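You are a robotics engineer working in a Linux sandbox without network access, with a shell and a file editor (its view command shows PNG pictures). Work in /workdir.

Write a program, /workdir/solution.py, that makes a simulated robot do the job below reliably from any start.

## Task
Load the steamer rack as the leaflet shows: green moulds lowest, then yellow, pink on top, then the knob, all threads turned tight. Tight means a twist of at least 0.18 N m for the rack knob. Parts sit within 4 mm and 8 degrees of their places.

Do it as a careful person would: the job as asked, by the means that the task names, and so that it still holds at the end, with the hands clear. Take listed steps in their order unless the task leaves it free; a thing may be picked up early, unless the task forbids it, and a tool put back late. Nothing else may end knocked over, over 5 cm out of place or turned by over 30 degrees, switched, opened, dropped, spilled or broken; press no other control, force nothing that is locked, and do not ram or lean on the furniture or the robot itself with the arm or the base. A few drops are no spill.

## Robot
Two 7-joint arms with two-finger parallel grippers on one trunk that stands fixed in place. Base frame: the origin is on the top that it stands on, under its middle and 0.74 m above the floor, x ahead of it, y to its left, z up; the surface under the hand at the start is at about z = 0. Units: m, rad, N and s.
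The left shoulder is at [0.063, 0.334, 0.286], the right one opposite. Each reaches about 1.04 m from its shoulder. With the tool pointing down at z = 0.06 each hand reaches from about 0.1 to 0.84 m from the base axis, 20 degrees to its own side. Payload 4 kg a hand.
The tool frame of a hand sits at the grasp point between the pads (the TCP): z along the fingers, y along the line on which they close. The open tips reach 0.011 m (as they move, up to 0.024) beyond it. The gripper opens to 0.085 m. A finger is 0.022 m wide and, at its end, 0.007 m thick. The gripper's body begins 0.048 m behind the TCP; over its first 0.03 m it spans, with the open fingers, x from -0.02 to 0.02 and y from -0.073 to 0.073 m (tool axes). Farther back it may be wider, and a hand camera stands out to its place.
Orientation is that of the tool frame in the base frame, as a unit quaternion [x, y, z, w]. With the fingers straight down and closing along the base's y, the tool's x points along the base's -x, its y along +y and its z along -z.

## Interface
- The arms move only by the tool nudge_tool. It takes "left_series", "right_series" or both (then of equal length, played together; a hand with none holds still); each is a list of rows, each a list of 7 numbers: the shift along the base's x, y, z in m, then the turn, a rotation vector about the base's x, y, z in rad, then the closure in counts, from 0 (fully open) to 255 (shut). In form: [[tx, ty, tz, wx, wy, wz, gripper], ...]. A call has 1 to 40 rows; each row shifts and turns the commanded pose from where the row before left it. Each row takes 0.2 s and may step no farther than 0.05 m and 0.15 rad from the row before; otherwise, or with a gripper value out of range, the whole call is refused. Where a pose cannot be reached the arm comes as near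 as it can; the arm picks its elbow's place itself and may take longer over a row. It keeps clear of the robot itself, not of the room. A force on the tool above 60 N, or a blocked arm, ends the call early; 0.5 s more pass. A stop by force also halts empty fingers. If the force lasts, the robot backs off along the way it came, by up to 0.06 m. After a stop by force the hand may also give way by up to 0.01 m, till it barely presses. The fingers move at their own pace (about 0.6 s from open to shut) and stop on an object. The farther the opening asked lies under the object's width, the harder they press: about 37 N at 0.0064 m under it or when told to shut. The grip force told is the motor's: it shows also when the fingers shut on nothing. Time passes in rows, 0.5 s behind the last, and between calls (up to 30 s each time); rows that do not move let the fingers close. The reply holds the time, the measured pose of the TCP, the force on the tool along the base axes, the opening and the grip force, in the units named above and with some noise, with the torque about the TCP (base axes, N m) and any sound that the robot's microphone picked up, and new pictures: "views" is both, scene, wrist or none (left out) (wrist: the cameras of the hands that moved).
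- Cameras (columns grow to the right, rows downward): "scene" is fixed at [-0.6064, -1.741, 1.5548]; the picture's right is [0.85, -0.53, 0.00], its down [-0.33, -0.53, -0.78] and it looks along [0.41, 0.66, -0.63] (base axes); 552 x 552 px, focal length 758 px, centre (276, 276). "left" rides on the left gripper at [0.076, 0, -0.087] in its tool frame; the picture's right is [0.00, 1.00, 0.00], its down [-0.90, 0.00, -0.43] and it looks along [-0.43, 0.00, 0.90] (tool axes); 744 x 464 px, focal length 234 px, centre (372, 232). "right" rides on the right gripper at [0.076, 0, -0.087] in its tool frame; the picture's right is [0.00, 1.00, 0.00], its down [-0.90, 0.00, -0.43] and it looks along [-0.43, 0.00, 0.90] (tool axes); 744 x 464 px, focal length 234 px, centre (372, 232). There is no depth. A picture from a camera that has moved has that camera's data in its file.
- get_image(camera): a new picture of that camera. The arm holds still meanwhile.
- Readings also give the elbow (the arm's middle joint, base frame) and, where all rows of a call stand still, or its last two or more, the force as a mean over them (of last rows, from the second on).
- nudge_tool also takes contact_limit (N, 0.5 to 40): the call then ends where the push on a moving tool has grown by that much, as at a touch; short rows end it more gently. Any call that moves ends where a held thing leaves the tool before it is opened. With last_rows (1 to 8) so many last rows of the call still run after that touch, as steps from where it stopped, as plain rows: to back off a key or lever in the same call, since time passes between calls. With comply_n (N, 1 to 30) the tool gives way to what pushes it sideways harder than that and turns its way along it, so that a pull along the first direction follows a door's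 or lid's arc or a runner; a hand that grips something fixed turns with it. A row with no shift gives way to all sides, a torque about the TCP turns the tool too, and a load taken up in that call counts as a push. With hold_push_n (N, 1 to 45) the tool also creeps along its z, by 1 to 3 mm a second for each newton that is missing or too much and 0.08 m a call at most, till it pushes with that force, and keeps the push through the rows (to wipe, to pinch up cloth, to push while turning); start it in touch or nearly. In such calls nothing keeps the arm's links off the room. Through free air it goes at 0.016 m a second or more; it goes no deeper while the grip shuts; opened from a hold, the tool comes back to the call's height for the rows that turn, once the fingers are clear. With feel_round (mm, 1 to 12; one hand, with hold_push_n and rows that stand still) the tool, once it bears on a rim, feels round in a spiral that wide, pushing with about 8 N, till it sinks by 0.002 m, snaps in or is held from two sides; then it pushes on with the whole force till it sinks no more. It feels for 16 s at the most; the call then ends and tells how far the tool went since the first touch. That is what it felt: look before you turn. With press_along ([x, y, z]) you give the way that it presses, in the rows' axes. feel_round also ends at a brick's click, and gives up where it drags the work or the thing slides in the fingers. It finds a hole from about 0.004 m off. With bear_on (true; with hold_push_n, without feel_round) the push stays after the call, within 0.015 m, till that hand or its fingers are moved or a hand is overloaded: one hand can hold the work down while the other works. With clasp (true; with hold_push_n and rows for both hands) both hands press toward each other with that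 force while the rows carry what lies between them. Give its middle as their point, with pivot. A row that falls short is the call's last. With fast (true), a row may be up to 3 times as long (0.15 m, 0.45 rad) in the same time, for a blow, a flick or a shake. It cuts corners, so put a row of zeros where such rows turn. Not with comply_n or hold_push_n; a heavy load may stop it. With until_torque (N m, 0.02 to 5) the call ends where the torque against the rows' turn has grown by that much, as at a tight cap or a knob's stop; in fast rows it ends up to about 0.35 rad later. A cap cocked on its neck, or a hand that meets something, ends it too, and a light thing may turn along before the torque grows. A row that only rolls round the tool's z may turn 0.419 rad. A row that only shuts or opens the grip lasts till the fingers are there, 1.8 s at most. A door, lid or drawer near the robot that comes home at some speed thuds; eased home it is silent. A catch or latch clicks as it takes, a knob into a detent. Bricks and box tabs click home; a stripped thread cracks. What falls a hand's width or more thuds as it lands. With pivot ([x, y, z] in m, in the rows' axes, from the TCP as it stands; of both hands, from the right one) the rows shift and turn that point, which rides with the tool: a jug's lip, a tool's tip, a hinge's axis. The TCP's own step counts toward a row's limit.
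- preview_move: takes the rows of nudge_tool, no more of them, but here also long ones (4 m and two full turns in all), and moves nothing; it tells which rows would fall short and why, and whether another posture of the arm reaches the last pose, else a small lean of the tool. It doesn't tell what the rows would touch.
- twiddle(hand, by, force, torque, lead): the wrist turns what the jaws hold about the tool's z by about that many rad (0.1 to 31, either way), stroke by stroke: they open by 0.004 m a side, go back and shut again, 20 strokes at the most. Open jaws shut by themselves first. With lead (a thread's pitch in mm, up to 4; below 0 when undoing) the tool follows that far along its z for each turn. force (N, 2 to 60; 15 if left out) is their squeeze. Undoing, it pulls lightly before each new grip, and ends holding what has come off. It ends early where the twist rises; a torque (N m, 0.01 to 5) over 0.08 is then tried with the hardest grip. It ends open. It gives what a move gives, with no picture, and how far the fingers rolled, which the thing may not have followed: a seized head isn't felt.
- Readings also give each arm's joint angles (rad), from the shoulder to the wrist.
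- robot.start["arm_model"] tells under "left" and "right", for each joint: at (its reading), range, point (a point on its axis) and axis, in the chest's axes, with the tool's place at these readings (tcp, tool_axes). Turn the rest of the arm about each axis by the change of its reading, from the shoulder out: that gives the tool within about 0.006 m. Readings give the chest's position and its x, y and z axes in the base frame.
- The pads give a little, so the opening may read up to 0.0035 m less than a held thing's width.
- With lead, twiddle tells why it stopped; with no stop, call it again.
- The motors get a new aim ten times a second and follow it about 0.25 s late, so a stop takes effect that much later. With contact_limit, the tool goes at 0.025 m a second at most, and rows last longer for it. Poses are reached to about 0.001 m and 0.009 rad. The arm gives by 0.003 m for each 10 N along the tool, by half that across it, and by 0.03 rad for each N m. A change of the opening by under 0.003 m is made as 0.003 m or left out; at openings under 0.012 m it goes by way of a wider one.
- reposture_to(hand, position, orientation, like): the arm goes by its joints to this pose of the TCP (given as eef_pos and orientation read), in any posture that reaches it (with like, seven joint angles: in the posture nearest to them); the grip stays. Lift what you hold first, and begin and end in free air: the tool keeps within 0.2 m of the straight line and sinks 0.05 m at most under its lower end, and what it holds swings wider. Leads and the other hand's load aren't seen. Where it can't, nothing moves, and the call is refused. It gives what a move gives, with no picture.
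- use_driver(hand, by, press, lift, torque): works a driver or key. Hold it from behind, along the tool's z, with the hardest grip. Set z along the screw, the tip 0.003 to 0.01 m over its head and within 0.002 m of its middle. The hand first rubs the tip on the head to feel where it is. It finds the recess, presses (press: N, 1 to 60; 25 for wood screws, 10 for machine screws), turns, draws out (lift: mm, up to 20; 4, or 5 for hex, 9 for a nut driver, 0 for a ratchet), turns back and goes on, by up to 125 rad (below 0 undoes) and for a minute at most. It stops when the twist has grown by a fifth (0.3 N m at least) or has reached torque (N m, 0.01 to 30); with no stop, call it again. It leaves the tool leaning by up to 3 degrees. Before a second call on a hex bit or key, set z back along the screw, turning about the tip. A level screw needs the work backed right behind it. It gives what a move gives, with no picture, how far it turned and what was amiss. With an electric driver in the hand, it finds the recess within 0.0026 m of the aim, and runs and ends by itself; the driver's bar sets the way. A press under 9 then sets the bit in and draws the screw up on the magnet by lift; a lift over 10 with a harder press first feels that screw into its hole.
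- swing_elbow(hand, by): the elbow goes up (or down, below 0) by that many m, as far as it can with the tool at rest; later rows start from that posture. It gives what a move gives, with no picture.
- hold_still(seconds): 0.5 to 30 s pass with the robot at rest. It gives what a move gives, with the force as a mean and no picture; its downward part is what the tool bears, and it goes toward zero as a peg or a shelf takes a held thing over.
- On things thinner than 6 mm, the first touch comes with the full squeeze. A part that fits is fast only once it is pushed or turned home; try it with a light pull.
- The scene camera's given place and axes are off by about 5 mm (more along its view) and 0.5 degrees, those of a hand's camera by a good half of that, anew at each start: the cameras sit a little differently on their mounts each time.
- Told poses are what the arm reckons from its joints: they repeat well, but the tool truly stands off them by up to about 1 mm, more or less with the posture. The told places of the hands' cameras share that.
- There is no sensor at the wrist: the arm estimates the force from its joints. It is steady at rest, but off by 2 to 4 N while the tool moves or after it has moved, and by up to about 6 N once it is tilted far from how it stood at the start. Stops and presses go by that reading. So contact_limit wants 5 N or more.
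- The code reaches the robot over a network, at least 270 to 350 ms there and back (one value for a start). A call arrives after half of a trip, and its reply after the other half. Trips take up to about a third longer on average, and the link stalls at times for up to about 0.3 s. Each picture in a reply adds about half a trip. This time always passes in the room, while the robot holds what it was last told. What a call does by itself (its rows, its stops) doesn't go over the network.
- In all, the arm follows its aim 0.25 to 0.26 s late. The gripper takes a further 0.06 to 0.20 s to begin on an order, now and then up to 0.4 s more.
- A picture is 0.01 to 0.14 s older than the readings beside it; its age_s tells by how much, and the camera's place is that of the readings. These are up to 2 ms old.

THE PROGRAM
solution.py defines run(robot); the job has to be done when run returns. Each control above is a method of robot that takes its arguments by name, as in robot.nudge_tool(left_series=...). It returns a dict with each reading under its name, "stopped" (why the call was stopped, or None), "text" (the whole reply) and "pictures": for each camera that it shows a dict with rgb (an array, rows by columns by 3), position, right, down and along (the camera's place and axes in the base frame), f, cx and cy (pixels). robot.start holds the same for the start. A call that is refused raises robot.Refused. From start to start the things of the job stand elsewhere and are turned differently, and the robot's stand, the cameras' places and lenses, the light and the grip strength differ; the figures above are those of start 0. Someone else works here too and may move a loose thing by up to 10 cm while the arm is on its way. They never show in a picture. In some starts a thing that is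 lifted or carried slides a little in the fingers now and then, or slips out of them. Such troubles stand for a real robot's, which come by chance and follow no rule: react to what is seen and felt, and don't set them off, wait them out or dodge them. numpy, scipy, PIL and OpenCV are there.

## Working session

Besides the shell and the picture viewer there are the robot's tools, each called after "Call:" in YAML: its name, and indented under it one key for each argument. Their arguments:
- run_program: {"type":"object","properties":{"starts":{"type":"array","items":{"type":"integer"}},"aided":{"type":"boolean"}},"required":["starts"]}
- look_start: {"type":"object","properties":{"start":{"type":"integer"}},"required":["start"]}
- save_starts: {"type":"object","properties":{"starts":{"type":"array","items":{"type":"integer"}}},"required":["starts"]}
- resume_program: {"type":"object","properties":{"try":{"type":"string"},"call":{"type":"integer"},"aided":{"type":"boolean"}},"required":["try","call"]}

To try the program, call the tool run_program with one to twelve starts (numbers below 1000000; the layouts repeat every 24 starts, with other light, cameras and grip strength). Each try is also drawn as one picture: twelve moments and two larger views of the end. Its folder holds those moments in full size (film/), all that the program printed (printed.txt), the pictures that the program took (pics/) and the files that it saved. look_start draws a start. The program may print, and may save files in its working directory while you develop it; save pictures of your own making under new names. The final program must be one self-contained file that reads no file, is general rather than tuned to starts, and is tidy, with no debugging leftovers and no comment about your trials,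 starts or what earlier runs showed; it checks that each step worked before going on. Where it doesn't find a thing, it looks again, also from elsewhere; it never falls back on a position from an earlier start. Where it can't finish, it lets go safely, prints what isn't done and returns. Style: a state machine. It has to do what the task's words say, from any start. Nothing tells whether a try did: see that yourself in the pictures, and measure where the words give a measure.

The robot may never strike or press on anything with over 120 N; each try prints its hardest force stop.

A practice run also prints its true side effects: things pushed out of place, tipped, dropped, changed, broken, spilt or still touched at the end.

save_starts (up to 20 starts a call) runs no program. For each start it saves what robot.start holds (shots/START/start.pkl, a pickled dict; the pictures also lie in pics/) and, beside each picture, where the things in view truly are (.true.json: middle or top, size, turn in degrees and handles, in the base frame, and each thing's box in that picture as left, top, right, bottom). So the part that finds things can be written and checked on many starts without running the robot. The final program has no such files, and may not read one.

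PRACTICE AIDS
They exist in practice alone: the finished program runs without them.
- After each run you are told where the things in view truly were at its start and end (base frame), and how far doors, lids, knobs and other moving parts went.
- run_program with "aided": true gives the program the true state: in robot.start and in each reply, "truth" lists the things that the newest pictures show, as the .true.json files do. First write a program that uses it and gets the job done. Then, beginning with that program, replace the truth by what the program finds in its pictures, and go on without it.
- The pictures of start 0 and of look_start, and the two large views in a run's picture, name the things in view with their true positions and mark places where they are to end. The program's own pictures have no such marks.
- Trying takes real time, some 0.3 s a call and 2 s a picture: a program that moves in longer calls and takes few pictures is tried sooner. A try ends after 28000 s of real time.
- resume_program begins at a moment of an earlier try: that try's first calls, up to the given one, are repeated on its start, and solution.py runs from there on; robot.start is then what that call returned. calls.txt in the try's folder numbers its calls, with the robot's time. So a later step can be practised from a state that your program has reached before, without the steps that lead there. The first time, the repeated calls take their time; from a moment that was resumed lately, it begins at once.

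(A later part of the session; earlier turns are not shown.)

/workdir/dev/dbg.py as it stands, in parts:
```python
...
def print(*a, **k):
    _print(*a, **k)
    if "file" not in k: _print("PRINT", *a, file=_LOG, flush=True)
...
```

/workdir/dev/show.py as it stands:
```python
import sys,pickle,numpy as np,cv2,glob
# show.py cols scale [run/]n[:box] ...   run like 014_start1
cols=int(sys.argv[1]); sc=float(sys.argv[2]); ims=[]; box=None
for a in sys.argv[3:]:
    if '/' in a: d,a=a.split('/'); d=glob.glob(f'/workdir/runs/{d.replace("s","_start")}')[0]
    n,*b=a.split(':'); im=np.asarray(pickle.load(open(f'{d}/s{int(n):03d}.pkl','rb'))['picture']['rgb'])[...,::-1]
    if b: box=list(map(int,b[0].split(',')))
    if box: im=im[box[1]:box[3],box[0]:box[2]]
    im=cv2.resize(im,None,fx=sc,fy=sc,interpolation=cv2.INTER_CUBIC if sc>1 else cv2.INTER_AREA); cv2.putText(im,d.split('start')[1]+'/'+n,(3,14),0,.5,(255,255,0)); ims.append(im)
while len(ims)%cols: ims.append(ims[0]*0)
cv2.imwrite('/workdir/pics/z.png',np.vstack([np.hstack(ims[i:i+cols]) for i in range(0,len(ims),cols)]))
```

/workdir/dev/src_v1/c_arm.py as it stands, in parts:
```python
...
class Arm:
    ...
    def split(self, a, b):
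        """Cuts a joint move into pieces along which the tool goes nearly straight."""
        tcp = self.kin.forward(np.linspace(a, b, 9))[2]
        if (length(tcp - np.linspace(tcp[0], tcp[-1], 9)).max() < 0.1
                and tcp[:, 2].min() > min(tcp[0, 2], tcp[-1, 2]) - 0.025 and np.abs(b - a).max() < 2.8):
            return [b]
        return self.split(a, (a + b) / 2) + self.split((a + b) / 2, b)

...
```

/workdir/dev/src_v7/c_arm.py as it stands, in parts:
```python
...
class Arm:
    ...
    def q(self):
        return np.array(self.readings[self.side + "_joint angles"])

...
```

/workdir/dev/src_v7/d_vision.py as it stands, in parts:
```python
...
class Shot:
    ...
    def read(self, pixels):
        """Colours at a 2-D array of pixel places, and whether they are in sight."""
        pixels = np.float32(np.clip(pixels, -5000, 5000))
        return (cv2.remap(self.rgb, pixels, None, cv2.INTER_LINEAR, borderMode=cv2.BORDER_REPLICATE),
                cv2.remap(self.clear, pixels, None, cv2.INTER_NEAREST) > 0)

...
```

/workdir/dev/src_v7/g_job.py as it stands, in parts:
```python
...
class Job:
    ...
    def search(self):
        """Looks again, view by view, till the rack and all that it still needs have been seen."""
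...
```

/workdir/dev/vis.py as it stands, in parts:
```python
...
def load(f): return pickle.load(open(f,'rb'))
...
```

```bash
cd /workdir; export OMP_NUM_THREADS=1; cat > dev/t_tilts.py <<'EOF'
import glob,pickle,sys,numpy as np
for d in sorted(sum((glob.glob(f'/workdir/runs/{a}_*') for a in sys.argv[1:]),[])):
    seen={}
    for f in sorted(glob.glob(d+'/s*.pkl')):
        v=pickle.load(open(f,'rb'))
        if not v.get('truth') or v.get('foot') is None: continue
        for t in v['truth']:
            c=np.array(t.get('centre',[9,9,9]))
            if np.hypot(*(c[:2]-v['foot']))<.06 and .03<c[2]<.15 and t['name'].split()[-1] in('mould','plate','spacer'):
                key=(t['name'],round((c[2]-.036)/.046), round(np.arctan2(*(c[:2]-v['foot']))/(np.pi/3)) if 'mould' in t['name'] else 0)
                seen.setdefault(key,[]).append((int(f[-7:-4]),t['tilt'],c[2]))
    print(d[-12:],[(k,s[-1]) for k,s in seen.items() if s[-1][1]>=3])
EOF
python3 dev/t_tilts.py 024 029 036 037 038 039; grep -n "truth near" runs/039_start210/log.txt | tail -12 | cut -c1-330
```

```text
/024_start25 []
/024_start26 []
/024_start28 []
/024_start29 []
/024_start30 []
/024_start34 []
/024_start38 []
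/024_start41 []
/024_start42 []
/024_start44 [(('green cake mould', 0, 2), (52, 7, np.float64(0.039))), (('green cake mould', 0, 1), (37, 7, np.float64(0.039)))]
/024_start45 []
/024_start47 []
/029_start51 []
/029_start53 []
/029_start54 []
/029_start56 []
/029_start57 [(('pink cake mould', 2, 0), (46, 3, np.float64(0.126)))]
/029_start58 []
/029_start59 []
/029_start61 [(('yellow cake mould', 1, -3), (55, 4, np.float64(0.084)))]
/029_start63 []
/029_start64 []
/029_start66 []
/029_start67 []
/036_start30 [(('yellow cake mould', 1, 0), (38, 3, np.float64(0.08)))]
/036_start54 [(('green cake mould', 0, 1), (53, 5, np.float64(0.038)))]
/036_start78 []
/037_start70 []
/037_start72 []
/037_start73 []
/037_start74 []
/037_start76 []
/037_start79 [(('yellow cake mould', 1, -1), (35, 4, np.float64(0.08)))]
/037_start82 []
/037_start84 []
/037_start86 []
/037_start89 []
/037_start92 [(('green cake mould', 0, 1), (52, 5, np.float64(0.038))), (('green cake mould', 0, -3), (52, 4, np.float64(0.038)))]
/037_start95 []
/038_start70 []
039_start200 []
039_start201 []
039_start202 []
039_start203 []
039_start204 []
039_start205 []
039_start206 []
039_start207 [(('yellow cake mould', 1, 2), (52, 4, np.float64(0.083)))]
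039_start208 []
039_start209 []
039_start210 [(('yellow cake mould', 1, -3), (50, 29, np.float64(0.091))), (('pink cake mould', 2, -3), (50, 8, np.float64(0.132)))]
039_start211 [(('pink cake mould', 2, 2), (46, 4, np.float64(0.125)))]
494:    truth near rack: [('yelmo', [0.348, 0.037, 0.082], -59.0, 0), ('yelmo', [0.422, 0.011, 0.082], -59.0, 0), ('racsp', [0.377, 0.002, 0.113], 48.0, 0), ('stepl', [0.377, 0.002, 0.09], -78.0, 0)]
505:    truth near rack: [('yelmo', [0.348, 0.037, 0.082], -59.0, 0), ('yelmo', [0.422, 0.011, 0.082], -59.0, 0), ('racsp', [0.377, 0.002, 0.113], 48.0, 0), ('stepl', [0.377, 0.002, 0.09], -78.0, 0)]
519:    truth near rack: [('yelmo', [0.422, 0.011, 0.082], -59.0, 0), ('racsp', [0.377, 0.002, 0.113], 48.0, 0), ('stepl', [0.377, 0.002, 0.09], -78.0, 0), ('pinmo', [0.422, 0.01, 0.189], -74.0, 0)]
532:    truth near rack: [('yelmo', [0.422, 0.011, 0.082], -59.0, 0), ('racsp', [0.377, 0.002, 0.113], 48.0, 0), ('stepl', [0.377, 0.002, 0.09], -78.0, 0), ('pinmo', [0.421, 0.012, 0.127], -74.0, 1)]
543:    truth near rack: [('yelmo', [0.422, 0.011, 0.082], -59.0, 0), ('racsp', [0.377, 0.002, 0.113], 48.0, 0), ('stepl', [0.377, 0.002, 0.09], -78.0, 0), ('pinmo', [0.421, 0.012, 0.127], -74.0, 1)]
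558:    truth near rack: [('racsp', [0.377, 0.002, 0.113], 48.0, 0), ('stepl', [0.377, 0.002, 0.09], -78.0, 0), ('pinmo', [0.421, 0.012, 0.127], -74.0, 1), ('pinmo', [0.345, 0.036, 0.205], -44.0, 0)]
571:    truth near rack: [('racsp', [0.377, 0.002, 0.113], 48.0, 0), ('stepl', [0.377, 0.002, 0.09], -78.0, 0), ('pinmo', [0.421, 0.012, 0.128], -74.0, 1), ('pinmo', [0.345, 0.036, 0.128], -44.0, 1)]
581:    truth near rack: [('racsp', [0.377, 0.002, 0.113], 48.0, 0), ('stepl', [0.377, 0.002, 0.09], -78.0, 0), ('pinmo', [0.421, 0.012, 0.128], -74.0, 1), ('pinmo', [0.345, 0.036, 0.128], -44.0, 1)]
597:    truth near rack: [('stepl', [0.377, 0.002, 0.09], -78.0, 0), ('pinmo', [0.421, 0.012, 0.128], -74.0, 1), ('pinmo', [0.345, 0.036, 0.128], -44.0, 1), ('pinmo', [0.362, -0.042, 0.189], -104.0, 0)]
610:    truth near rack: [('stepl', [0.377, 0.002, 0.09], -80.0, 0), ('pinmo', [0.421, 0.012, 0.128], -59.0, 0), ('pinmo', [0.346, 0.036, 0.128], -35.0, 0), ('pinmo', [0.364, -0.04, 0.132], -110.0, 8)]
622:    truth near rack: [('stepl', [0.377, 0.002, 0.09], -80.0, 0), ('pinmo', [0.421, 0.012, 0.128], -59.0, 0), ('pinmo', [0.346, 0.036, 0.128], -35.0, 0), ('pinmo', [0.364, -0.04, 0.132], -110.0, 8)]
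645:    truth near rack: [('pinmo', [0.421, 0.012, 0.128], -59.0, 0), ('pinmo', [0.346, 0.036, 0.128], -35.0, 0), ('pinmo', [0.364, -0.04, 0.132], -110.0, 8), ('rackn', [0.305, 0.023, 0.207], -23.0, 0)]
```

```bash
cd /workdir; grep -n "^== \|shot" runs/039_start210/log.txt | sed -n '/rack 6/,/rack 10/p' | cut -c1-80 | tr '\n' ';' ; echo; sed -n '/^== choose (rack 8)/,/^== choose (rack 9)/p' runs/039_start210/log.txt | cut -c1-300
```

```text
278:== check (rack 6);279:  #121 shot s024 left;284:== choose (rack 6);288:== approach (rack 6);292:  #127 shot s025 right;297:== grasp (rack 6);301:== carry (rack 6);305:== align (rack 6);306:  #134 shot s026 right;313:== seat (rack 6);315:== release (rack 6);318:== check (rack 7);319:  #139 shot s027 right;324:== choose (rack 7);326:== approach (rack 7);329:  #142 shot s028 right;334:== grasp (rack 7);338:== carry (rack 7);342:== align (rack 7);343:  #149 shot s029 right;350:== seat (rack 7);352:== release (rack 7);355:== check (rack 8);356:  #154 shot s030 right;361:== choose (rack 8);363:== approach (rack 8);368:  #159 shot s031 right;373:== grasp (rack 8);377:== carry (rack 8);381:== align (rack 8);382:  #166 shot s032 right;389:== seat (rack 8);391:== release (rack 8);394:== check (rack 9);395:  #171 shot s033 right;400:== choose (rack 9);404:== approach (rack 9);408:  #177 shot s034 left;420:== grasp (rack 9);424:== carry (rack 9);430:== align (rack 9);431:  #186 shot s035 left;445:== seat (rack 9);448:== release (rack 9);451:== check (rack 10);
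== choose (rack 8)
  plan right yellow mould [ 0.4477 -0.2319] -> [0.4238 0.0132] az -60->-30 tilt 10 cost 0.28 legs 3 cpu 0.5
== approach (rack 8)
  #155 t373.8 r 1 {} pos [0.356  0.0413 0.2082] F [-1.3, 0.9, -1.0] M [0.07, -0.08, 0.0] open 0.0683 grip 0.0 q [ 0.37  0.57 -0.65  1.56  0.18  1.09  1.34] stop None 
  #156 t377.6 r 14 {} pos [ 0.4713 -0.191   0.1963] F [0.8, 2.3, 0.5] M [-0.27, 0.37, 0.17] open 0.0683 grip 0.1 q [-0.19  0.52 -0.61  1.66  0.14  1.09  1.75] stop None 
  #157 t379.6 r other {'by': -0.039419243761254164} pos [ 0.4714 -0.1906  0.1966] F [-0.3, 1.6, -0.3] M [-0.11, 0.17, 0.06] open 0.0683 grip 0.0 q [-0.42  0.68 -1.04  1.65  0.44  1.16  1.47] stop None 
  #158 t382.0 r 7 {} pos [ 0.4764 -0.2849  0.0992] F [-0.4, 1.5, -0.3] M [-0.11, 0.07, 0.2] open 0.0683 grip 0.1 q [-0.58  0.81 -0.94  1.8   0.58  0.95  1.52] stop None 
  #159 shot s031 right
    truth near rack: [('stepl', [0.377, 0.003, 0.044], -89.0, 0), ('yelmo', [0.361, -0.043, 0.091], -30.0, 29), ('yelmo', [0.348, 0.037, 0.082], -59.0, 0), ('stepl', [0.377, 0.002, 0.09], -78.0, 0)]
  fit yellow mould n1 -> [ 0.4478 -0.2325] base 0.0010 yaw 0.0 d [-0.1 -0.3 -3. ] match [0.87]
  fit yellow mould n4 -> [ 0.448  -0.2322] base 0.0030 yaw 0.0 d [0.1 0.3 1.9] match [0.74]
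  fit yellow mould n1 -> [ 0.4479 -0.2323] base 0.0030 yaw 0.0 d [-0.  -0.1  0. ] match [0.77]
== grasp (rack 8)
  #160 t384.9 r 5 {} pos [ 0.4479 -0.2354  0.073 ] F [-1.0, -0.3, 0.6] M [0.13, 0.01, 0.16] open 0.0683 grip 0.0 q [-0.45  0.8  -0.89  1.91  0.61  0.81  1.37] stop None 
  #161 t386.8 r 2 {'contact_limit': 8} pos [ 0.4481 -0.235   0.0478] F [-1.2, 0.4, -0.3] M [0.09, -0.06, 0.24] open 0.0683 grip 0.0 q [-0.42  0.85 -0.84  1.92  0.66  0.75  1.34] stop None 
  #162 t388.4 r 1 {} pos [ 0.4477 -0.2354  0.0479] F [-0.4, 1.5, -0.1] M [-0.07, 0.07, 0.27] open 0.0515 grip 20.3 q [-0.42  0.84 -0.84  1.92  0.66  0.75  1.34] stop None 
== carry (rack 8)
  #163 t389.9 r 3 {} pos [ 0.448  -0.2358  0.0584] F [1.6, 0.8, -2.0] M [-0.06, 0.3, 0.07] open 0.0515 grip 20.6 q [-0.44  0.83 -0.86  1.92  0.64  0.77  1.35] stop None 
  #164 t391.4 r 3 {} pos [ 0.4482 -0.2344  0.116 ] F [-0.8, 0.7, -0.8] M [-0.04, -0.02, -0.04] open 0.0515 grip 20.1 q [-0.5   0.74 -0.96  1.87  0.53  0.91  1.42] stop None 
  #165 t395.1 r 14 {} pos [0.4248 0.0105 0.1706] F [-1.4, -0.1, -1.2] M [0.13, -0.19, 0.06] open 0.0515 grip 20.7 q [ 0.12  0.85 -1.03  1.44  0.56  1.24  1.46] stop None 
== align (rack 8)
  #166 shot s032 right
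    truth near rack: [('yelmo', [0.361, -0.043, 0.091], -30.0, 29), ('yelmo', [0.348, 0.037, 0.082], -59.0, 0), ('yelmo', [0.423, 0.011, 0.144], -59.0, 0), ('stepl', [0.377, 0.002, 0.09], -78.0, 0)]
  fit yellow mould n1 -> [0.425  0.0124] base 0.1257 yaw 30.0 d [ 1.5 -1.1  0. ] match [0.55]
  fit plate n1 -> [0.3785 0.0039] base 0.0800 yaw 11.7 d [-0.2 -0.   0. ] match [0.81]
  fit plate n1 -> [0.3783 0.0039] base 0.0800 yaw 11.6 d [-0.2  0.   0. ] match [0.73]
  disc plate (array([-0.4, -0. ]), -0.1)
  #167 t396.9 r 1 {} pos [0.4228 0.0117 0.1709] F [1.2, 1.5, -1.0] M [-0.1, 0.24, 0.11] open 0.0515 grip 20.3 q [ 0.12  0.85 -1.03  1.45  0.56  1.23  1.45] stop None 
== seat (rack 8)
  #168 t400.2 r 4 {'contact_limit': 8} pos [0.4234 0.0109 0.1092] F [-0.2, 0.9, -1.9] M [0.13, 0.24, 0.18] open 0.0515 grip 20.1 q [ 0.14  0.92 -0.97  1.52  0.62  1.1   1.42] stop None 
== release (rack 8)
  #169 t401.4 r 1 {} pos [0.4232 0.0111 0.1091] F [-0.3, 0.6, -0.9] M [0.16, 0.21, 0.13] open 0.0683 grip 0.1 q [ 0.14  0.93 -0.97  1.52  0.62  1.1   1.43] stop None 
  #170 t403.2 r 5 {} pos [0.4237 0.0113 0.2085] F [0.6, 0.9, -0.8] M [-0.01, 0.28, 0.04] open 0.0683 grip 0.2 q [ 0.12  0.81 -1.06  1.38  0.53  1.32  1.48] stop None 
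== check (rack 9)
  #171 shot s033 right
    truth near rack: [('yelmo', [0.361, -0.043, 0.091], -31.0, 30), ('yelmo', [0.348, 0.037, 0.082], -59.0, 0), ('yelmo', [0.422, 0.011, 0.082], -59.0, 0), ('stepl', [0.377, 0.002, 0.09], -78.0, 0)]
  fit plate n1 -> [0.3782 0.0038] base 0.0800 yaw 9.8 d [-0.1 -0.2  0. ] match [0.82]
  fit plate n1 -> [0.3781 0.0037] base 0.0800 yaw 11.7 d [-0.1 -0.   0. ] match [0.79]
  disc plate (array([-0.2, -0.2]), 0.0)
== choose (rack 9)
```

```bash
cd /workdir; export OMP_NUM_THREADS=1; sed -n '284,360p' runs/039_start210/log.txt | cut -c1-300; rm -f pics/z.png; python3 dev/show.py 3 1.5 039s210/26:222,60,522,360 27 29 30 32 33
```

```text
== choose (rack 6)
  #122 t295.5 l other {'by': -0.02633245547254259} pos [0.3838 0.007  0.2119] F [0.1, 0.1, -0.1] M [0.17, 0.12, 0.07] open 0.0394 grip 0.0 q [-0.03  0.85 -0.88  1.41 -0.01  1.32  1.86] stop None 
  #123 t302.0 l 28 {} pos [0.2787 0.5008 0.216 ] F [1.6, 0.4, 0.4] M [0.18, 0.36, -0.09] open 0.0394 grip 0.0 q [-1.09  0.07 -0.44  2.12  0.04  0.96  1.75] stop None 
  plan right yellow mould [ 0.1797 -0.2479] -> [ 0.3556 -0.0365] az -15->-75 tilt 40 cost 0.76 legs 8 cpu 3.1
== approach (rack 6)
  #124 t305.9 r 1 {} pos [ 0.1298 -0.6103  0.217 ] F [0.2, 0.2, -0.6] M [0.15, 0.03, 0.17] open 0.0679 grip 0.0 q [-1.54  0.08 -0.22  2.1   0.02  0.96 -1.18] stop None 
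  #125 t313.2 r 31 {} pos [ 0.3423 -0.4487  0.217 ] F [-2.2, 0.6, 1.1] M [0.07, -0.32, 0.03] open 0.0679 grip 0.0 q [-1.22 -0.05 -0.55  2.29 -0.42  0.69  1.08] stop None 
  #126 t320.7 r 33 {} pos [ 0.181  -0.2491  0.0994] F [2.1, 1.5, -1.7] M [0.04, 0.67, 0.23] open 0.0679 grip 0.0 q [-0.47  0.75 -0.8   2.27  0.18  0.93  2.39] stop None 
  #127 shot s025 right
    truth near rack: [('gremo', [0.353, 0.043, 0.036], -59.0, 0), ('racsp', [0.377, 0.002, 0.067], 131.0, 0), ('stepl', [0.377, 0.003, 0.044], -89.0, 0), ('stepl', [0.377, 0.002, 0.09], -89.0, 0)]
  fit yellow mould n1 -> [ 0.177  -0.2493] base 0.0009 yaw -0.0 d [-0.4  0.  -3.1] match [0.9]
  fit yellow mould n4 -> [ 0.1772 -0.249 ] base -0.0008 yaw -0.0 d [ 0.2  0.3 -1.8] match [0.84]
  fit yellow mould n1 -> [ 0.1771 -0.2493] base 0.0000 yaw -0.0 d [-0.1 -0.3  0. ] match [0.9]
== grasp (rack 6)
  #128 t323.1 r 2 {} pos [ 0.1837 -0.2515  0.0704] F [0.9, 1.6, -1.0] M [-0.04, 0.41, 0.35] open 0.0679 grip 0.1 q [-0.44  0.83 -0.74  2.27  0.24  0.86  2.38] stop None 
  #129 t325.0 r 2 {'contact_limit': 8} pos [ 0.1834 -0.252   0.0455] F [-0.3, -0.1, -1.2] M [0.15, 0.45, 0.11] open 0.0679 grip 0.0 q [-0.41  0.9  -0.69  2.28  0.29  0.79  2.36] stop None 
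  #130 t326.7 r 1 {} pos [ 0.1837 -0.252   0.0458] F [0.1, 0.5, -0.7] M [0.06, 0.48, 0.15] open 0.0511 grip 21.0 q [-0.41  0.9  -0.69  2.28  0.29  0.79  2.36] stop None 
== carry (rack 6)
  #131 t328.1 r 3 {} pos [ 0.1835 -0.2519  0.0563] F [0.6, 1.9, -2.5] M [-0.14, 0.54, 0.17] open 0.0511 grip 20.8 q [-0.42  0.87 -0.71  2.28  0.27  0.82  2.37] stop None 
  #132 t329.7 r 4 {} pos [ 0.1864 -0.2502  0.1158] F [0.7, 1.3, -2.2] M [0.0, 0.6, 0.1] open 0.0511 grip 21.5 q [-0.51  0.72 -0.84  2.24  0.16  1.    2.4 ] stop None 
  #133 t333.6 r 15 {} pos [ 0.3567 -0.044   0.1712] F [-0.2, 0.0, -1.9] M [0.09, 0.29, 0.11] open 0.0511 grip 21.0 q [-0.33  0.61 -0.84  2.06 -0.46  0.6   1.83] stop None 
== align (rack 6)
  #134 shot s026 right
    truth near rack: [('racsp', [0.377, 0.002, 0.067], 131.0, 0), ('stepl', [0.377, 0.003, 0.044], -89.0, 0), ('yelmo', [0.354, -0.038, 0.142], -18.0, 0), ('stepl', [0.377, 0.002, 0.09], -89.0, 0)]
  fit yellow mould n1 -> [ 0.3553 -0.0361] base 0.1254 yaw -60.0 d [-0.5  0.9  0. ] match [0.65]
  fit plate n1 -> [0.3788 0.0049] base 0.0800 yaw 0.8 d [0.9 1.3 0. ] match [0.89]
  fit plate n1 -> [0.3789 0.005 ] base 0.0800 yaw 1.1 d [0.  0.1 0. ] match [0.84]
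  disc plate (array([0.9, 1.3]), 0.3)
  #135 t335.3 r 1 {} pos [ 0.358 -0.043  0.171] F [-0.5, -0.1, -1.4] M [0.06, 0.26, 0.06] open 0.0511 grip 21.4 q [-0.33  0.61 -0.84  2.06 -0.46  0.6   1.83] stop None 
== seat (rack 6)
  #136 t338.6 r 4 {'contact_limit': 8} pos [ 0.3583 -0.0434  0.1109] F [1.4, 1.3, -0.3] M [0.1, 0.45, 0.38] open 0.0511 grip 21.2 q [-0.3   0.77 -0.81  2.11 -0.43  0.42  1.9 ] stop None 
== release (rack 6)
  #137 t339.9 r 1 {} pos [ 0.3584 -0.0433  0.1098] F [0.8, 0.6, -1.7] M [0.13, 0.38, 0.26] open 0.0679 grip 0.1 q [-0.3   0.78 -0.81  2.11 -0.43  0.42  1.9 ] stop None 
  #138 t341.7 r 5 {} pos [ 0.3589 -0.0439  0.2096] F [1.0, 1.1, -1.7] M [0.14, 0.35, 0.18] open 0.0679 grip 0.1 q [-0.36  0.52 -0.85  2.01 -0.48  0.72  1.79] stop None 
== check (rack 7)
  #139 shot s027 right
    truth near rack: [('racsp', [0.377, 0.002, 0.067], 131.0, 0), ('stepl', [0.377, 0.003, 0.044], -89.0, 0), ('yelmo', [0.356, -0.037, 0.08], -18.0, 3), ('stepl', [0.377, 0.002, 0.091], -88.0, 3)]
  fit plate n1 -> [0.3796 0.0058] base 0.0800 yaw 1.1 d [0.8 0.8 0. ] match [0.79]
  fit plate n1 -> [0.3792 0.0053] base 0.0800 yaw 1.9 d [-0.5 -0.5  0. ] match [0.76]
  disc plate (array([0.3, 0.3]), 0.7)
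== choose (rack 7)
  plan right yellow mould [ 0.3685 -0.1551] -> [0.3549 0.0444] az -60->-45 tilt 10 cost 0.24 legs 2 cpu 0.9
== approach (rack 7)
  #140 t344.2 r 1 {} pos [ 0.3587 -0.0437  0.2091] F [0.9, 1.0, -1.5] M [0.14, 0.36, 0.17] open 0.0679 grip 0.2 q [-0.36  0.52 -0.85  2.01 -0.48  0.72  1.79] stop None 
  #141 t347.7 r 13 {} pos [ 0.3977 -0.2074  0.099 ] F [0.0, 1.7, 0.0] M [-0.16, 0.18, 0.3] open 0.0679 grip 0.0 q [-0.19  0.54 -0.54  2.04  0.15  0.67  1.69] stop None 
  #142 shot s028 right
    truth near rack: [('racsp', [0.377, 0.002, 0.067], 131.0, 0), ('stepl', [0.377, 0.003, 0.044], -89.0, 0), ('yelmo', [0.356, -0.037, 0.08], -18.0, 3), ('stepl', [0.377, 0.002, 0.091], -88.0, 3)]
  fit yellow mould n1 -> [ 0.3688 -0.1555] base 0.0008 yaw 0.0 d [-0.   0.2 -3.2] match [0.95]
  fit yellow mould n4 -> [ 0.3689 -0.1556] base 0.0016 yaw 0.0 d [ 0.  -0.1  0.9] match [0.75]
  fit yellow mould n1 -> [ 0.3689 -0.1555] base 0.0016 yaw 0.0 d [-0.   0.1  0. ] match [0.93]
== grasp (rack 7)
  #143 t350.8 r 5 {} pos [ 0.3692 -0.1581  0.072 ] F [-1.1, 0.5, 0.5] M [-0.01, 0.08, 0.12] open 0.0679 grip 0.2 q [-0.01  0.58 -0.5   2.11  0.18  0.54  1.53] stop None 
  #144 t352.6 r 2 {'contact_limit': 8} pos [ 0.3691 -0.158   0.0464] F [-0.4, -0.2, -0.3] M [0.08, 0.19, 0.2] open 0.0679 grip 0.1 q [ 0.02  0.64 -0.46  2.13  0.21  0.46  1.51] stop None 
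  #145 t354.2 r 1 {} pos [ 0.3692 -0.158   0.0468] F [-0.7, -0.3, -0.4] M [0.11, 0.16, 0.2] open 0.0515 grip 17.2 q [ 0.02  0.64 -0.46  2.13  0.21  0.46  1.51] stop None 
== carry (rack 7)
  #146 t355.7 r 3 {} pos [ 0.3697 -0.1587  0.0567] F [-1.4, 0.7, -0.7] M [0.02, 0.02, -0.01] open 0.0515 grip 16.9 q [ 0.    0.61 -0.48  2.12  0.2   0.49  1.52] stop None 
  #147 t357.1 r 3 {} pos [ 0.3697 -0.1577  0.1155] F [0.3, 0.8, -0.6] M [0.02, 0.13, -0.01] open 0.0515 grip 17.2 q [-0.07  0.49 -0.57  2.06  0.13  0.68  1.55] stop None 
  #148 t360.8 r 14 {} pos [0.3553 0.0422 0.2313] F [-0.2, 1.5, -1.2] M [-0.06, 0.05, 0.1] open 0.0515 grip 17.2 q [ 0.38  0.54 -0.65  1.52  0.16  1.15  1.34] stop None 
== align (rack 7)
  #149 shot s029 right
    truth near rack: [('stepl', [0.377, 0.003, 0.044], -89.0, 0), ('yelmo', [0.356, -0.037, 0.08], -18.0, 3), ('yelmo', [0.354, 0.042, 0.206], -75.0, 0), ('stepl', [0.377, 0.002, 0.091], -88.0, 3)]
  fit yellow mould n1 -> [0.3542 0.0433] base 0.1861 yaw 15.0 d [-0.3 -1.1  0. ] match [0.47]
  fit plate n1 -> [0.3786 0.0042] base 0.0800 yaw 16.3 d [-0.5 -1.1  0. ] match [0.94]
  fit plate n1 -> [0.3783 0.0039] base 0.0800 yaw 1.2 d [-0.3 -0.3  0. ] match [0.8]
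  disc plate (array([-0.8, -1.4]), -0.7)
  #150 t362.6 r 1 {} pos [0.3555 0.0419 0.2316] F [-0.1, 1.4, -0.9] M [-0.05, 0.07, 0.1] open 0.0515 grip 17.0 q [ 0.37  0.54 -0.65  1.52  0.16  1.15  1.34] stop None 
== seat (rack 7)
  #151 t368.3 r 7 {'contact_limit': 8} pos [0.3557 0.042  0.1092] F [-0.5, 0.6, -0.7] M [0.02, 0.07, 0.1] open 0.0515 grip 17.0 q [ 0.42  0.7  -0.58  1.7   0.26  0.83  1.31] stop None 
== release (rack 7)
  #152 t369.8 r 1 {} pos [0.3556 0.042  0.1095] F [-0.6, 1.2, 0.0] M [-0.07, 0.02, 0.1] open 0.0683 grip 0.1 q [ 0.42  0.7  -0.58  1.7   0.26  0.83  1.31] stop None 
  #153 t371.6 r 5 {} pos [0.356  0.0413 0.2083] F [-1.3, 0.9, -1.0] M [0.06, -0.07, 0.0] open 0.0683 grip 0.0 q [ 0.37  0.57 -0.65  1.56  0.18  1.09  1.34] stop None 
== check (rack 8)
  #154 shot s030 right
    truth near rack: [('stepl', [0.377, 0.003, 0.044], -89.0, 0), ('yelmo', [0.361, -0.043, 0.091], -30.0, 29), ('yelmo', [0.348, 0.037, 0.082], -59.0, 0), ('stepl', [0.377, 0.002, 0.09], -78.0, 0)]
  fit plate n1 -> [0.3787 0.0039] base 0.0800 yaw 5.2 d [ 0.4 -0.   0. ] match [0.85]
  fit plate n1 -> [0.3787 0.0039] base 0.0800 yaw 11.7 d [0.  0.1 0. ] match [0.77]
  disc plate (array([0.4, 0. ]), 10.5)
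```

View /workdir/pics/z.png

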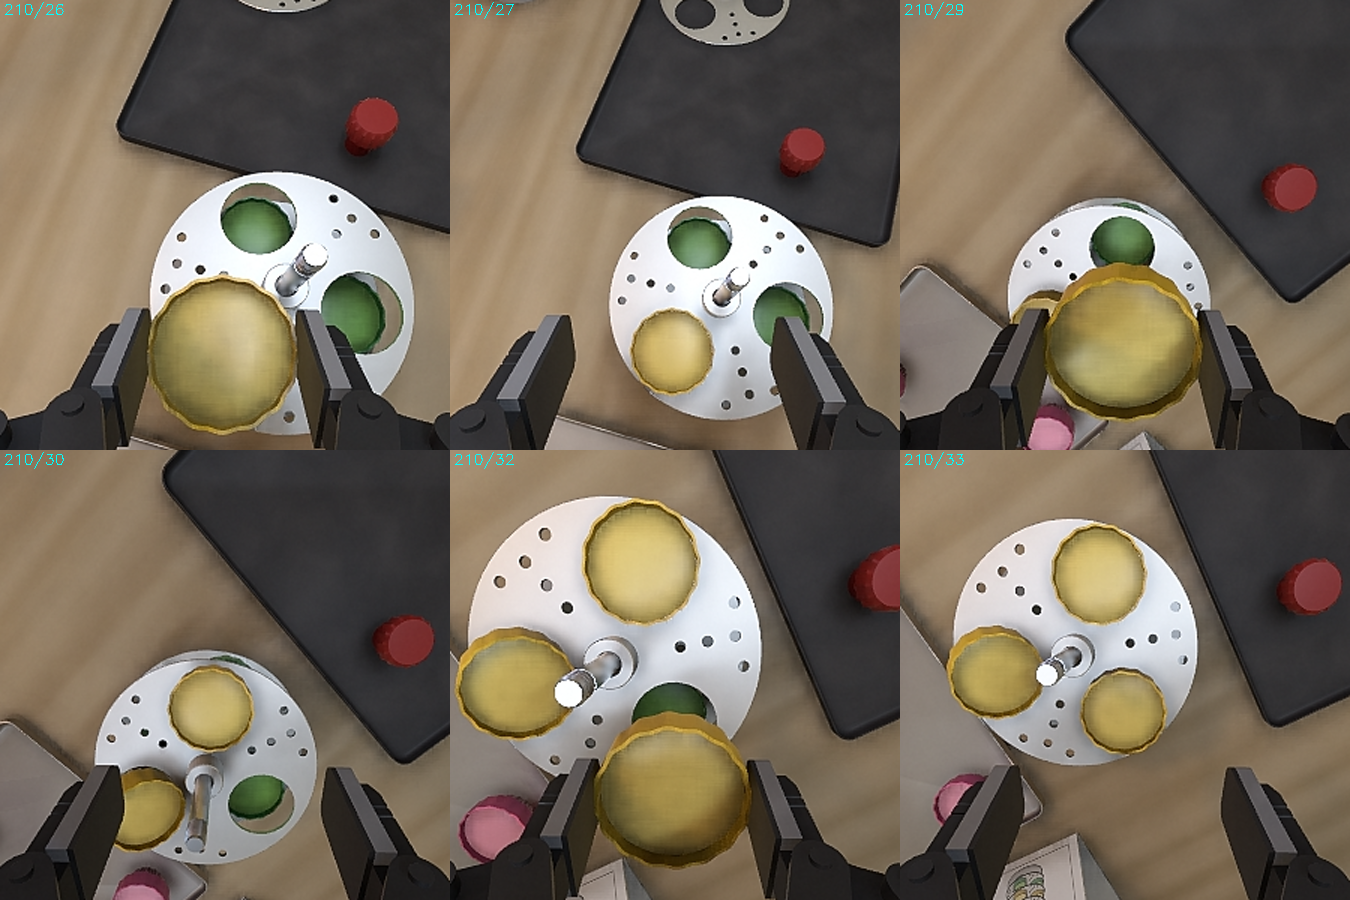

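```bash
cd /workdir; export OMP_NUM_THREADS=1; cat > dev/t_jolt.py <<'EOF'
import glob,pickle,sys,numpy as np,re,math
np.set_printoptions(precision=1,suppress=True,linewidth=200)
wrap=lambda a,p=360:(a+p/2)%p-p/2
rows=[]
for d in sorted(sum((glob.glob(f'/workdir/runs/{a}_*') for a in sys.argv[1:]),[])):
    fs=sorted(glob.glob(d+'/s*.pkl')); log=open(d+'/log.txt').read().split('\n'); prev=None
    for f in fs:
        v=pickle.load(open(f,'rb')); v.pop('picture'); v['n']=int(f[-7:-4])
        if prev and prev['state']=='align' and v['state']=='check' and v['move']['part'][0]=='mould' and v['truth'] and prev['truth']:
            g=v['move']['goal']; zp=g[2]+.034-.019+.01
            def plate(u): return next((t for t in u['truth'] if t['name'].endswith('plate') and abs(t['centre'][2]-zp)<.006 and np.hypot(*(u['foot']-t['centre'][:2]))<.02),None)
            def moulds(u): return [t for t in u['truth'] if t['name']==g[4]+' cake mould' and abs(t['centre'][2]-g[2]-.017)<.014 and np.hypot(*(u['foot']-t['centre'][:2]))<.07]
            a,b=plate(prev),plate(v)
            if a and b:
                i=next(i for i,l in enumerate(log) if f'shot s{v["n"]:03d}' in l); j=max(k for k in range(i) if log[k].startswith('== seat'))
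                L=log[j+1]; pos=np.array(re.search(r'pos \[(.*?)\]',L).group(1).split(),float); F=eval(re.search(r'F (\[.*?\])',L).group(1)); F2=eval(re.search(r'F (\[.*?\])',log[j+3]).group(1))
                held=[t for t in prev['truth'] if t['name'].endswith('mould') and t['centre'][2]>g[2]+.04 and np.hypot(*(g[1]-t['centre'][:2]))<.02]
                if not held: continue
                h=np.array(held[0]['centre'])+pos-prev['readings'][v['side']+'_eef_pos']
                ang=np.radians(a['yaw']+90+np.array([0,120,240])); H=np.array(a['centre'][:2])+.046*np.c_[np.cos(ang),np.sin(ang)]; k=np.hypot(*(H-h[:2]).T).argmin()
                e=h[:2]-H[k]; rad=np.array([np.cos(ang[k]),np.sin(ang[k])]); er,et=e@rad,e@(-rad[1],rad[0])
                num=sum(1 for q in v['rack'] if q[4]==g[4])
                from scipy.spatial.transform import Rotation
                R=Rotation.from_quat(prev['readings'][v['side']+'_orientation']).as_matrix(); az=math.degrees(math.atan2(R[1,1],R[0,1]))-90
                rows.append((abs(wrap(b['yaw']-a['yaw'],120)),f"{d[-12:]}/{v['n']} {g[4][:3]}{num} dyaw {wrap(b['yaw']-a['yaw'],120):5.0f} ptilt {a['tilt']}->{b['tilt']} mt {[t['tilt'] for t in moulds(prev)]}->{[t['tilt'] for t in moulds(v)]} err r{er*1000:.1f} t{et*1000:.1f} z{(h[2]-.017-g[2])*1000:.1f} htilt {held[0]['tilt']} hand {math.degrees(v['move']['pick'][4]):.0f} relaz {wrap(az-math.degrees(ang[k])):.0f} dF {np.array(F)-F2} {'STOP' if 'stopped' in L else ''}",max([t['tilt'] for t in moulds(v)]+[0]),num))
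        prev=v
print(len(rows),[ (k,np.percentile([r[0] for r in rows if r[3]==k],[50,80,95,100])) for k in (1,2,3)])
for r in sorted(rows,key=lambda r:-r[0])[:30]: print(r[1])
print()
for r in sorted(rows,key=lambda r:-r[2])[:14]: print(r[1])
pickle.dump(rows,open('/tmp/jolt.pkl','wb'))
EOF
python3 dev/t_jolt.py 024 029 036 037 038 039
```

```text
452 [(1, array([ 0.,  0.,  1., 10.])), (2, array([ 0.,  1.,  4., 20.])), (3, array([ 0.,  1.,  2., 19.]))]
039_start200/50 pin2 dyaw   -20 ptilt 1->0 mt [1]->[0, 0] err r0.4 t1.4 z2.0 htilt 1 hand 10 relaz -134 dF [-0.1  0.6 -0.6] 
/029_start56/18 gre3 dyaw   -19 ptilt 0->0 mt [0, 0]->[0, 0, 0] err r2.1 t0.2 z-0.5 htilt 1 hand 10 relaz 45 dF [ 0.7 -1.9  2.3] 
/037_start89/50 pin2 dyaw    18 ptilt 2->1 mt [2]->[1, 1] err r-1.3 t1.1 z-0.2 htilt 0 hand 30 relaz 42 dF [0.5 0.  2.3] 
/036_start30/62 pin2 dyaw   -13 ptilt 2->0 mt [2]->[0, 0] err r0.2 t0.3 z-0.1 htilt 0 hand 30 relaz -164 dF [ 0.2 -0.6  2.8] 
/037_start74/28 yel1 dyaw   -10 ptilt 0->2 mt []->[2] err r-0.8 t-0.1 z-0.6 htilt 0 hand 40 relaz 10 dF [0.1 0.  0.8] 
039_start210/30 yel2 dyaw    10 ptilt 3->0 mt [3]->[29, 0] err r-0.3 t-1.9 z1.9 htilt 0 hand 10 relaz -167 dF [ 0.1 -0.6 -0.7] 
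/036_start30/39 yel2 dyaw    -8 ptilt 3->0 mt [3]->[0, 0] err r1.3 t1.5 z2.0 htilt 0 hand 10 relaz -171 dF [-0.2  0.2 -0.5] 
/037_start82/19 gre3 dyaw     8 ptilt 0->0 mt [0, 0]->[0, 0, 0] err r-0.4 t-0.5 z-0.2 htilt 1 hand 10 relaz -44 dF [0.1 0.2 0.5] 
/036_start54/18 gre2 dyaw     7 ptilt 4->0 mt [4]->[5, 0] err r1.1 t-2.2 z-2.5 htilt 0 hand 20 relaz -35 dF [-0.2 -0.1  2. ] 
/037_start73/31 yel2 dyaw    -6 ptilt 2->0 mt [2]->[0, 0] err r-0.0 t1.8 z-0.2 htilt 0 hand 20 relaz -48 dF [-0.6  0.1  0.8] 
/024_start42/36 yel3 dyaw     5 ptilt 0->0 mt [0, 0]->[0, 0, 0] err r2.7 t-5.4 z-1.4 htilt 0 hand 10 relaz -47 dF [-2.6 -0.6  1.2] STOP
/029_start58/15 gre2 dyaw    -4 ptilt 0->0 mt [0]->[0, 0] err r1.3 t-1.4 z-0.4 htilt 0 hand 10 relaz -44 dF [-0.5  0.2  1.1] 
/029_start61/32 yel2 dyaw     4 ptilt 1->0 mt [1]->[4, 0] err r0.4 t-0.4 z0.2 htilt 0 hand 10 relaz 165 dF [-0.5 -0.8  0.5] 
/037_start73/46 pin2 dyaw     4 ptilt 1->0 mt [1]->[0, 0] err r0.9 t1.9 z0.6 htilt 0 hand 30 relaz -151 dF [0.4 0.2 0.8] 
/024_start26/21 gre3 dyaw    -3 ptilt 0->0 mt [0, 0]->[0, 0, 0] err r0.8 t-0.1 z-2.3 htilt 0 hand 10 relaz -35 dF [0.6 0.1 0.7] STOP
/029_start53/15 gre2 dyaw    -3 ptilt 1->0 mt [1]->[0, 0] err r0.4 t-1.4 z-0.6 htilt 0 hand 10 relaz 45 dF [-0.2  0.1  1.3] 
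/029_start63/48 pin2 dyaw    -3 ptilt 3->0 mt [3]->[0, 0] err r-0.2 t-3.1 z0.0 htilt 0 hand 10 relaz 142 dF [ 0.   0.2 -0.4] 
/029_start67/50 pin3 dyaw    -3 ptilt 1->0 mt [1, 1]->[0, 0, 0] err r0.2 t-0.7 z0.6 htilt 1 hand 10 relaz 31 dF [ 0.2 -0.1  0.9] 
/037_start73/15 gre2 dyaw    -3 ptilt 4->0 mt [4]->[0, 0] err r0.9 t-3.4 z0.3 htilt 0 hand 50 relaz 54 dF [-0.1  0.1  1.5] 
/037_start84/18 gre3 dyaw     3 ptilt 0->0 mt [0, 0]->[0, 0, 0] err r0.2 t1.3 z-0.6 htilt 0 hand 10 relaz 45 dF [0.  0.3 0.4] STOP
039_start203/59 pin2 dyaw     3 ptilt 3->0 mt [3]->[0, 0] err r-0.9 t2.3 z0.1 htilt 0 hand 10 relaz -137 dF [0.4 3.4 1.5] 
/024_start28/18 gre3 dyaw     2 ptilt 0->0 mt [0, 0]->[0, 0, 0] err r-0.9 t-0.4 z-0.2 htilt 1 hand 50 relaz 45 dF [1.3 0.  0.4] STOP
/024_start29/30 yel2 dyaw     2 ptilt 4->0 mt [4]->[0, 0] err r-0.6 t2.7 z0.4 htilt 0 hand 10 relaz -155 dF [-0.2 -0.3  0.4] 
/024_start44/32 yel2 dyaw     2 ptilt 2->0 mt [2]->[0, 0] err r-1.1 t1.8 z0.3 htilt 0 hand 10 relaz -164 dF [-0.3  0.4 -0.2] 
/029_start54/15 gre2 dyaw    -2 ptilt 2->0 mt [2]->[0, 0] err r-0.5 t-2.4 z-1.0 htilt 1 hand 30 relaz 35 dF [ 0.3 -1.1  1.4] 
/029_start57/47 pin2 dyaw     2 ptilt 3->0 mt [3]->[0, 0] err r-0.5 t2.0 z-0.2 htilt 0 hand 10 relaz 30 dF [-1.1 -0.1  1.8] 
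/029_start58/51 pin2 dyaw     2 ptilt 2->1 mt [2]->[1, 1] err r-1.9 t0.7 z-1.0 htilt 0 hand 10 relaz -164 dF [ 0.1 -1.3  1.6] 
/029_start63/28 yel1 dyaw    -2 ptilt 0->4 mt []->[4] err r-1.0 t-0.3 z1.8 htilt 2 hand 50 relaz 45 dF [-1.3 -1.6  0.8] STOP
/029_start67/30 yel2 dyaw    -2 ptilt 3->0 mt [3]->[0, 0] err r0.1 t-2.3 z0.1 htilt 0 hand 10 relaz 164 dF [0.1 0.4 1. ] 
/036_start54/48 pin2 dyaw     2 ptilt 4->0 mt [4]->[0, 0] err r0.7 t2.3 z-0.2 htilt 1 hand 30 relaz -161 dF [1.3 0.1 1.8] 

039_start210/33 yel3 dyaw     0 ptilt 0->0 mt [29, 0]->[30, 0, 0] err r-0.4 t-0.1 z0.6 htilt 0 hand 10 relaz -42 dF [ 0.1  0.3 -1. ] 
039_start210/30 yel2 dyaw    10 ptilt 3->0 mt [3]->[29, 0] err r-0.3 t-1.9 z1.9 htilt 0 hand 10 relaz -167 dF [ 0.1 -0.6 -0.7] 
039_start210/48 pin3 dyaw     0 ptilt 1->0 mt [1, 1]->[0, 0, 8] err r-1.2 t0.5 z0.6 htilt 0 hand 10 relaz 33 dF [ 1.1 -0.5  5.1] 
/024_start44/20 gre3 dyaw    -1 ptilt 0->0 mt [0, 0]->[7, 0, 0] err r-0.1 t-1.1 z0.1 htilt 0 hand 10 relaz 45 dF [-0.4  0.6  0.4] STOP
/029_start66/27 yel1 dyaw     1 ptilt 0->5 mt []->[5] err r1.7 t2.9 z-1.6 htilt 1 hand 40 relaz -44 dF [ 0.2 -0.2  1. ] STOP
/036_start54/18 gre2 dyaw     7 ptilt 4->0 mt [4]->[5, 0] err r1.1 t-2.2 z-2.5 htilt 0 hand 20 relaz -35 dF [-0.2 -0.1  2. ] 
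/036_start54/21 gre3 dyaw     0 ptilt 0->0 mt [5, 0]->[5, 0, 0] err r-0.3 t-1.1 z0.3 htilt 0 hand 40 relaz 48 dF [-1.3  0.2  3.2] 
/037_start70/27 yel1 dyaw    -1 ptilt 0->5 mt []->[5] err r-1.4 t-0.7 z0.3 htilt 1 hand 30 relaz 44 dF [ 0.  -2.8  0.8] 
/037_start92/20 gre3 dyaw     1 ptilt 0->0 mt [0, 0]->[5, 5, 0] err r1.6 t1.5 z-1.6 htilt 0 hand 10 relaz 41 dF [-0.9  0.1  4.3] 
/024_start29/27 yel1 dyaw    -1 ptilt 0->4 mt []->[4] err r-1.6 t-0.6 z-0.6 htilt 0 hand 30 relaz -21 dF [ 0.6 -0.2  2.4] 
/024_start34/45 pin1 dyaw     0 ptilt 0->4 mt []->[4] err r1.5 t-0.6 z-0.6 htilt 0 hand 20 relaz -35 dF [0.1 0.2 0.7] 
/024_start41/42 pin1 dyaw    -1 ptilt 0->4 mt []->[4] err r-1.5 t-0.8 z-2.0 htilt 0 hand 40 relaz -5 dF [0.7 0.4 2.7] 
/024_start45/12 gre1 dyaw     0 ptilt 0->4 mt []->[4] err r0.2 t0.7 z0.2 htilt 0 hand 40 relaz -45 dF [ 0.  -0.3  0.7] 
/024_start45/29 yel1 dyaw     0 ptilt 0->4 mt []->[4] err r-0.2 t0.1 z-1.1 htilt 0 hand 40 relaz -30 dF [-0.7  0.1  3.3] 
```

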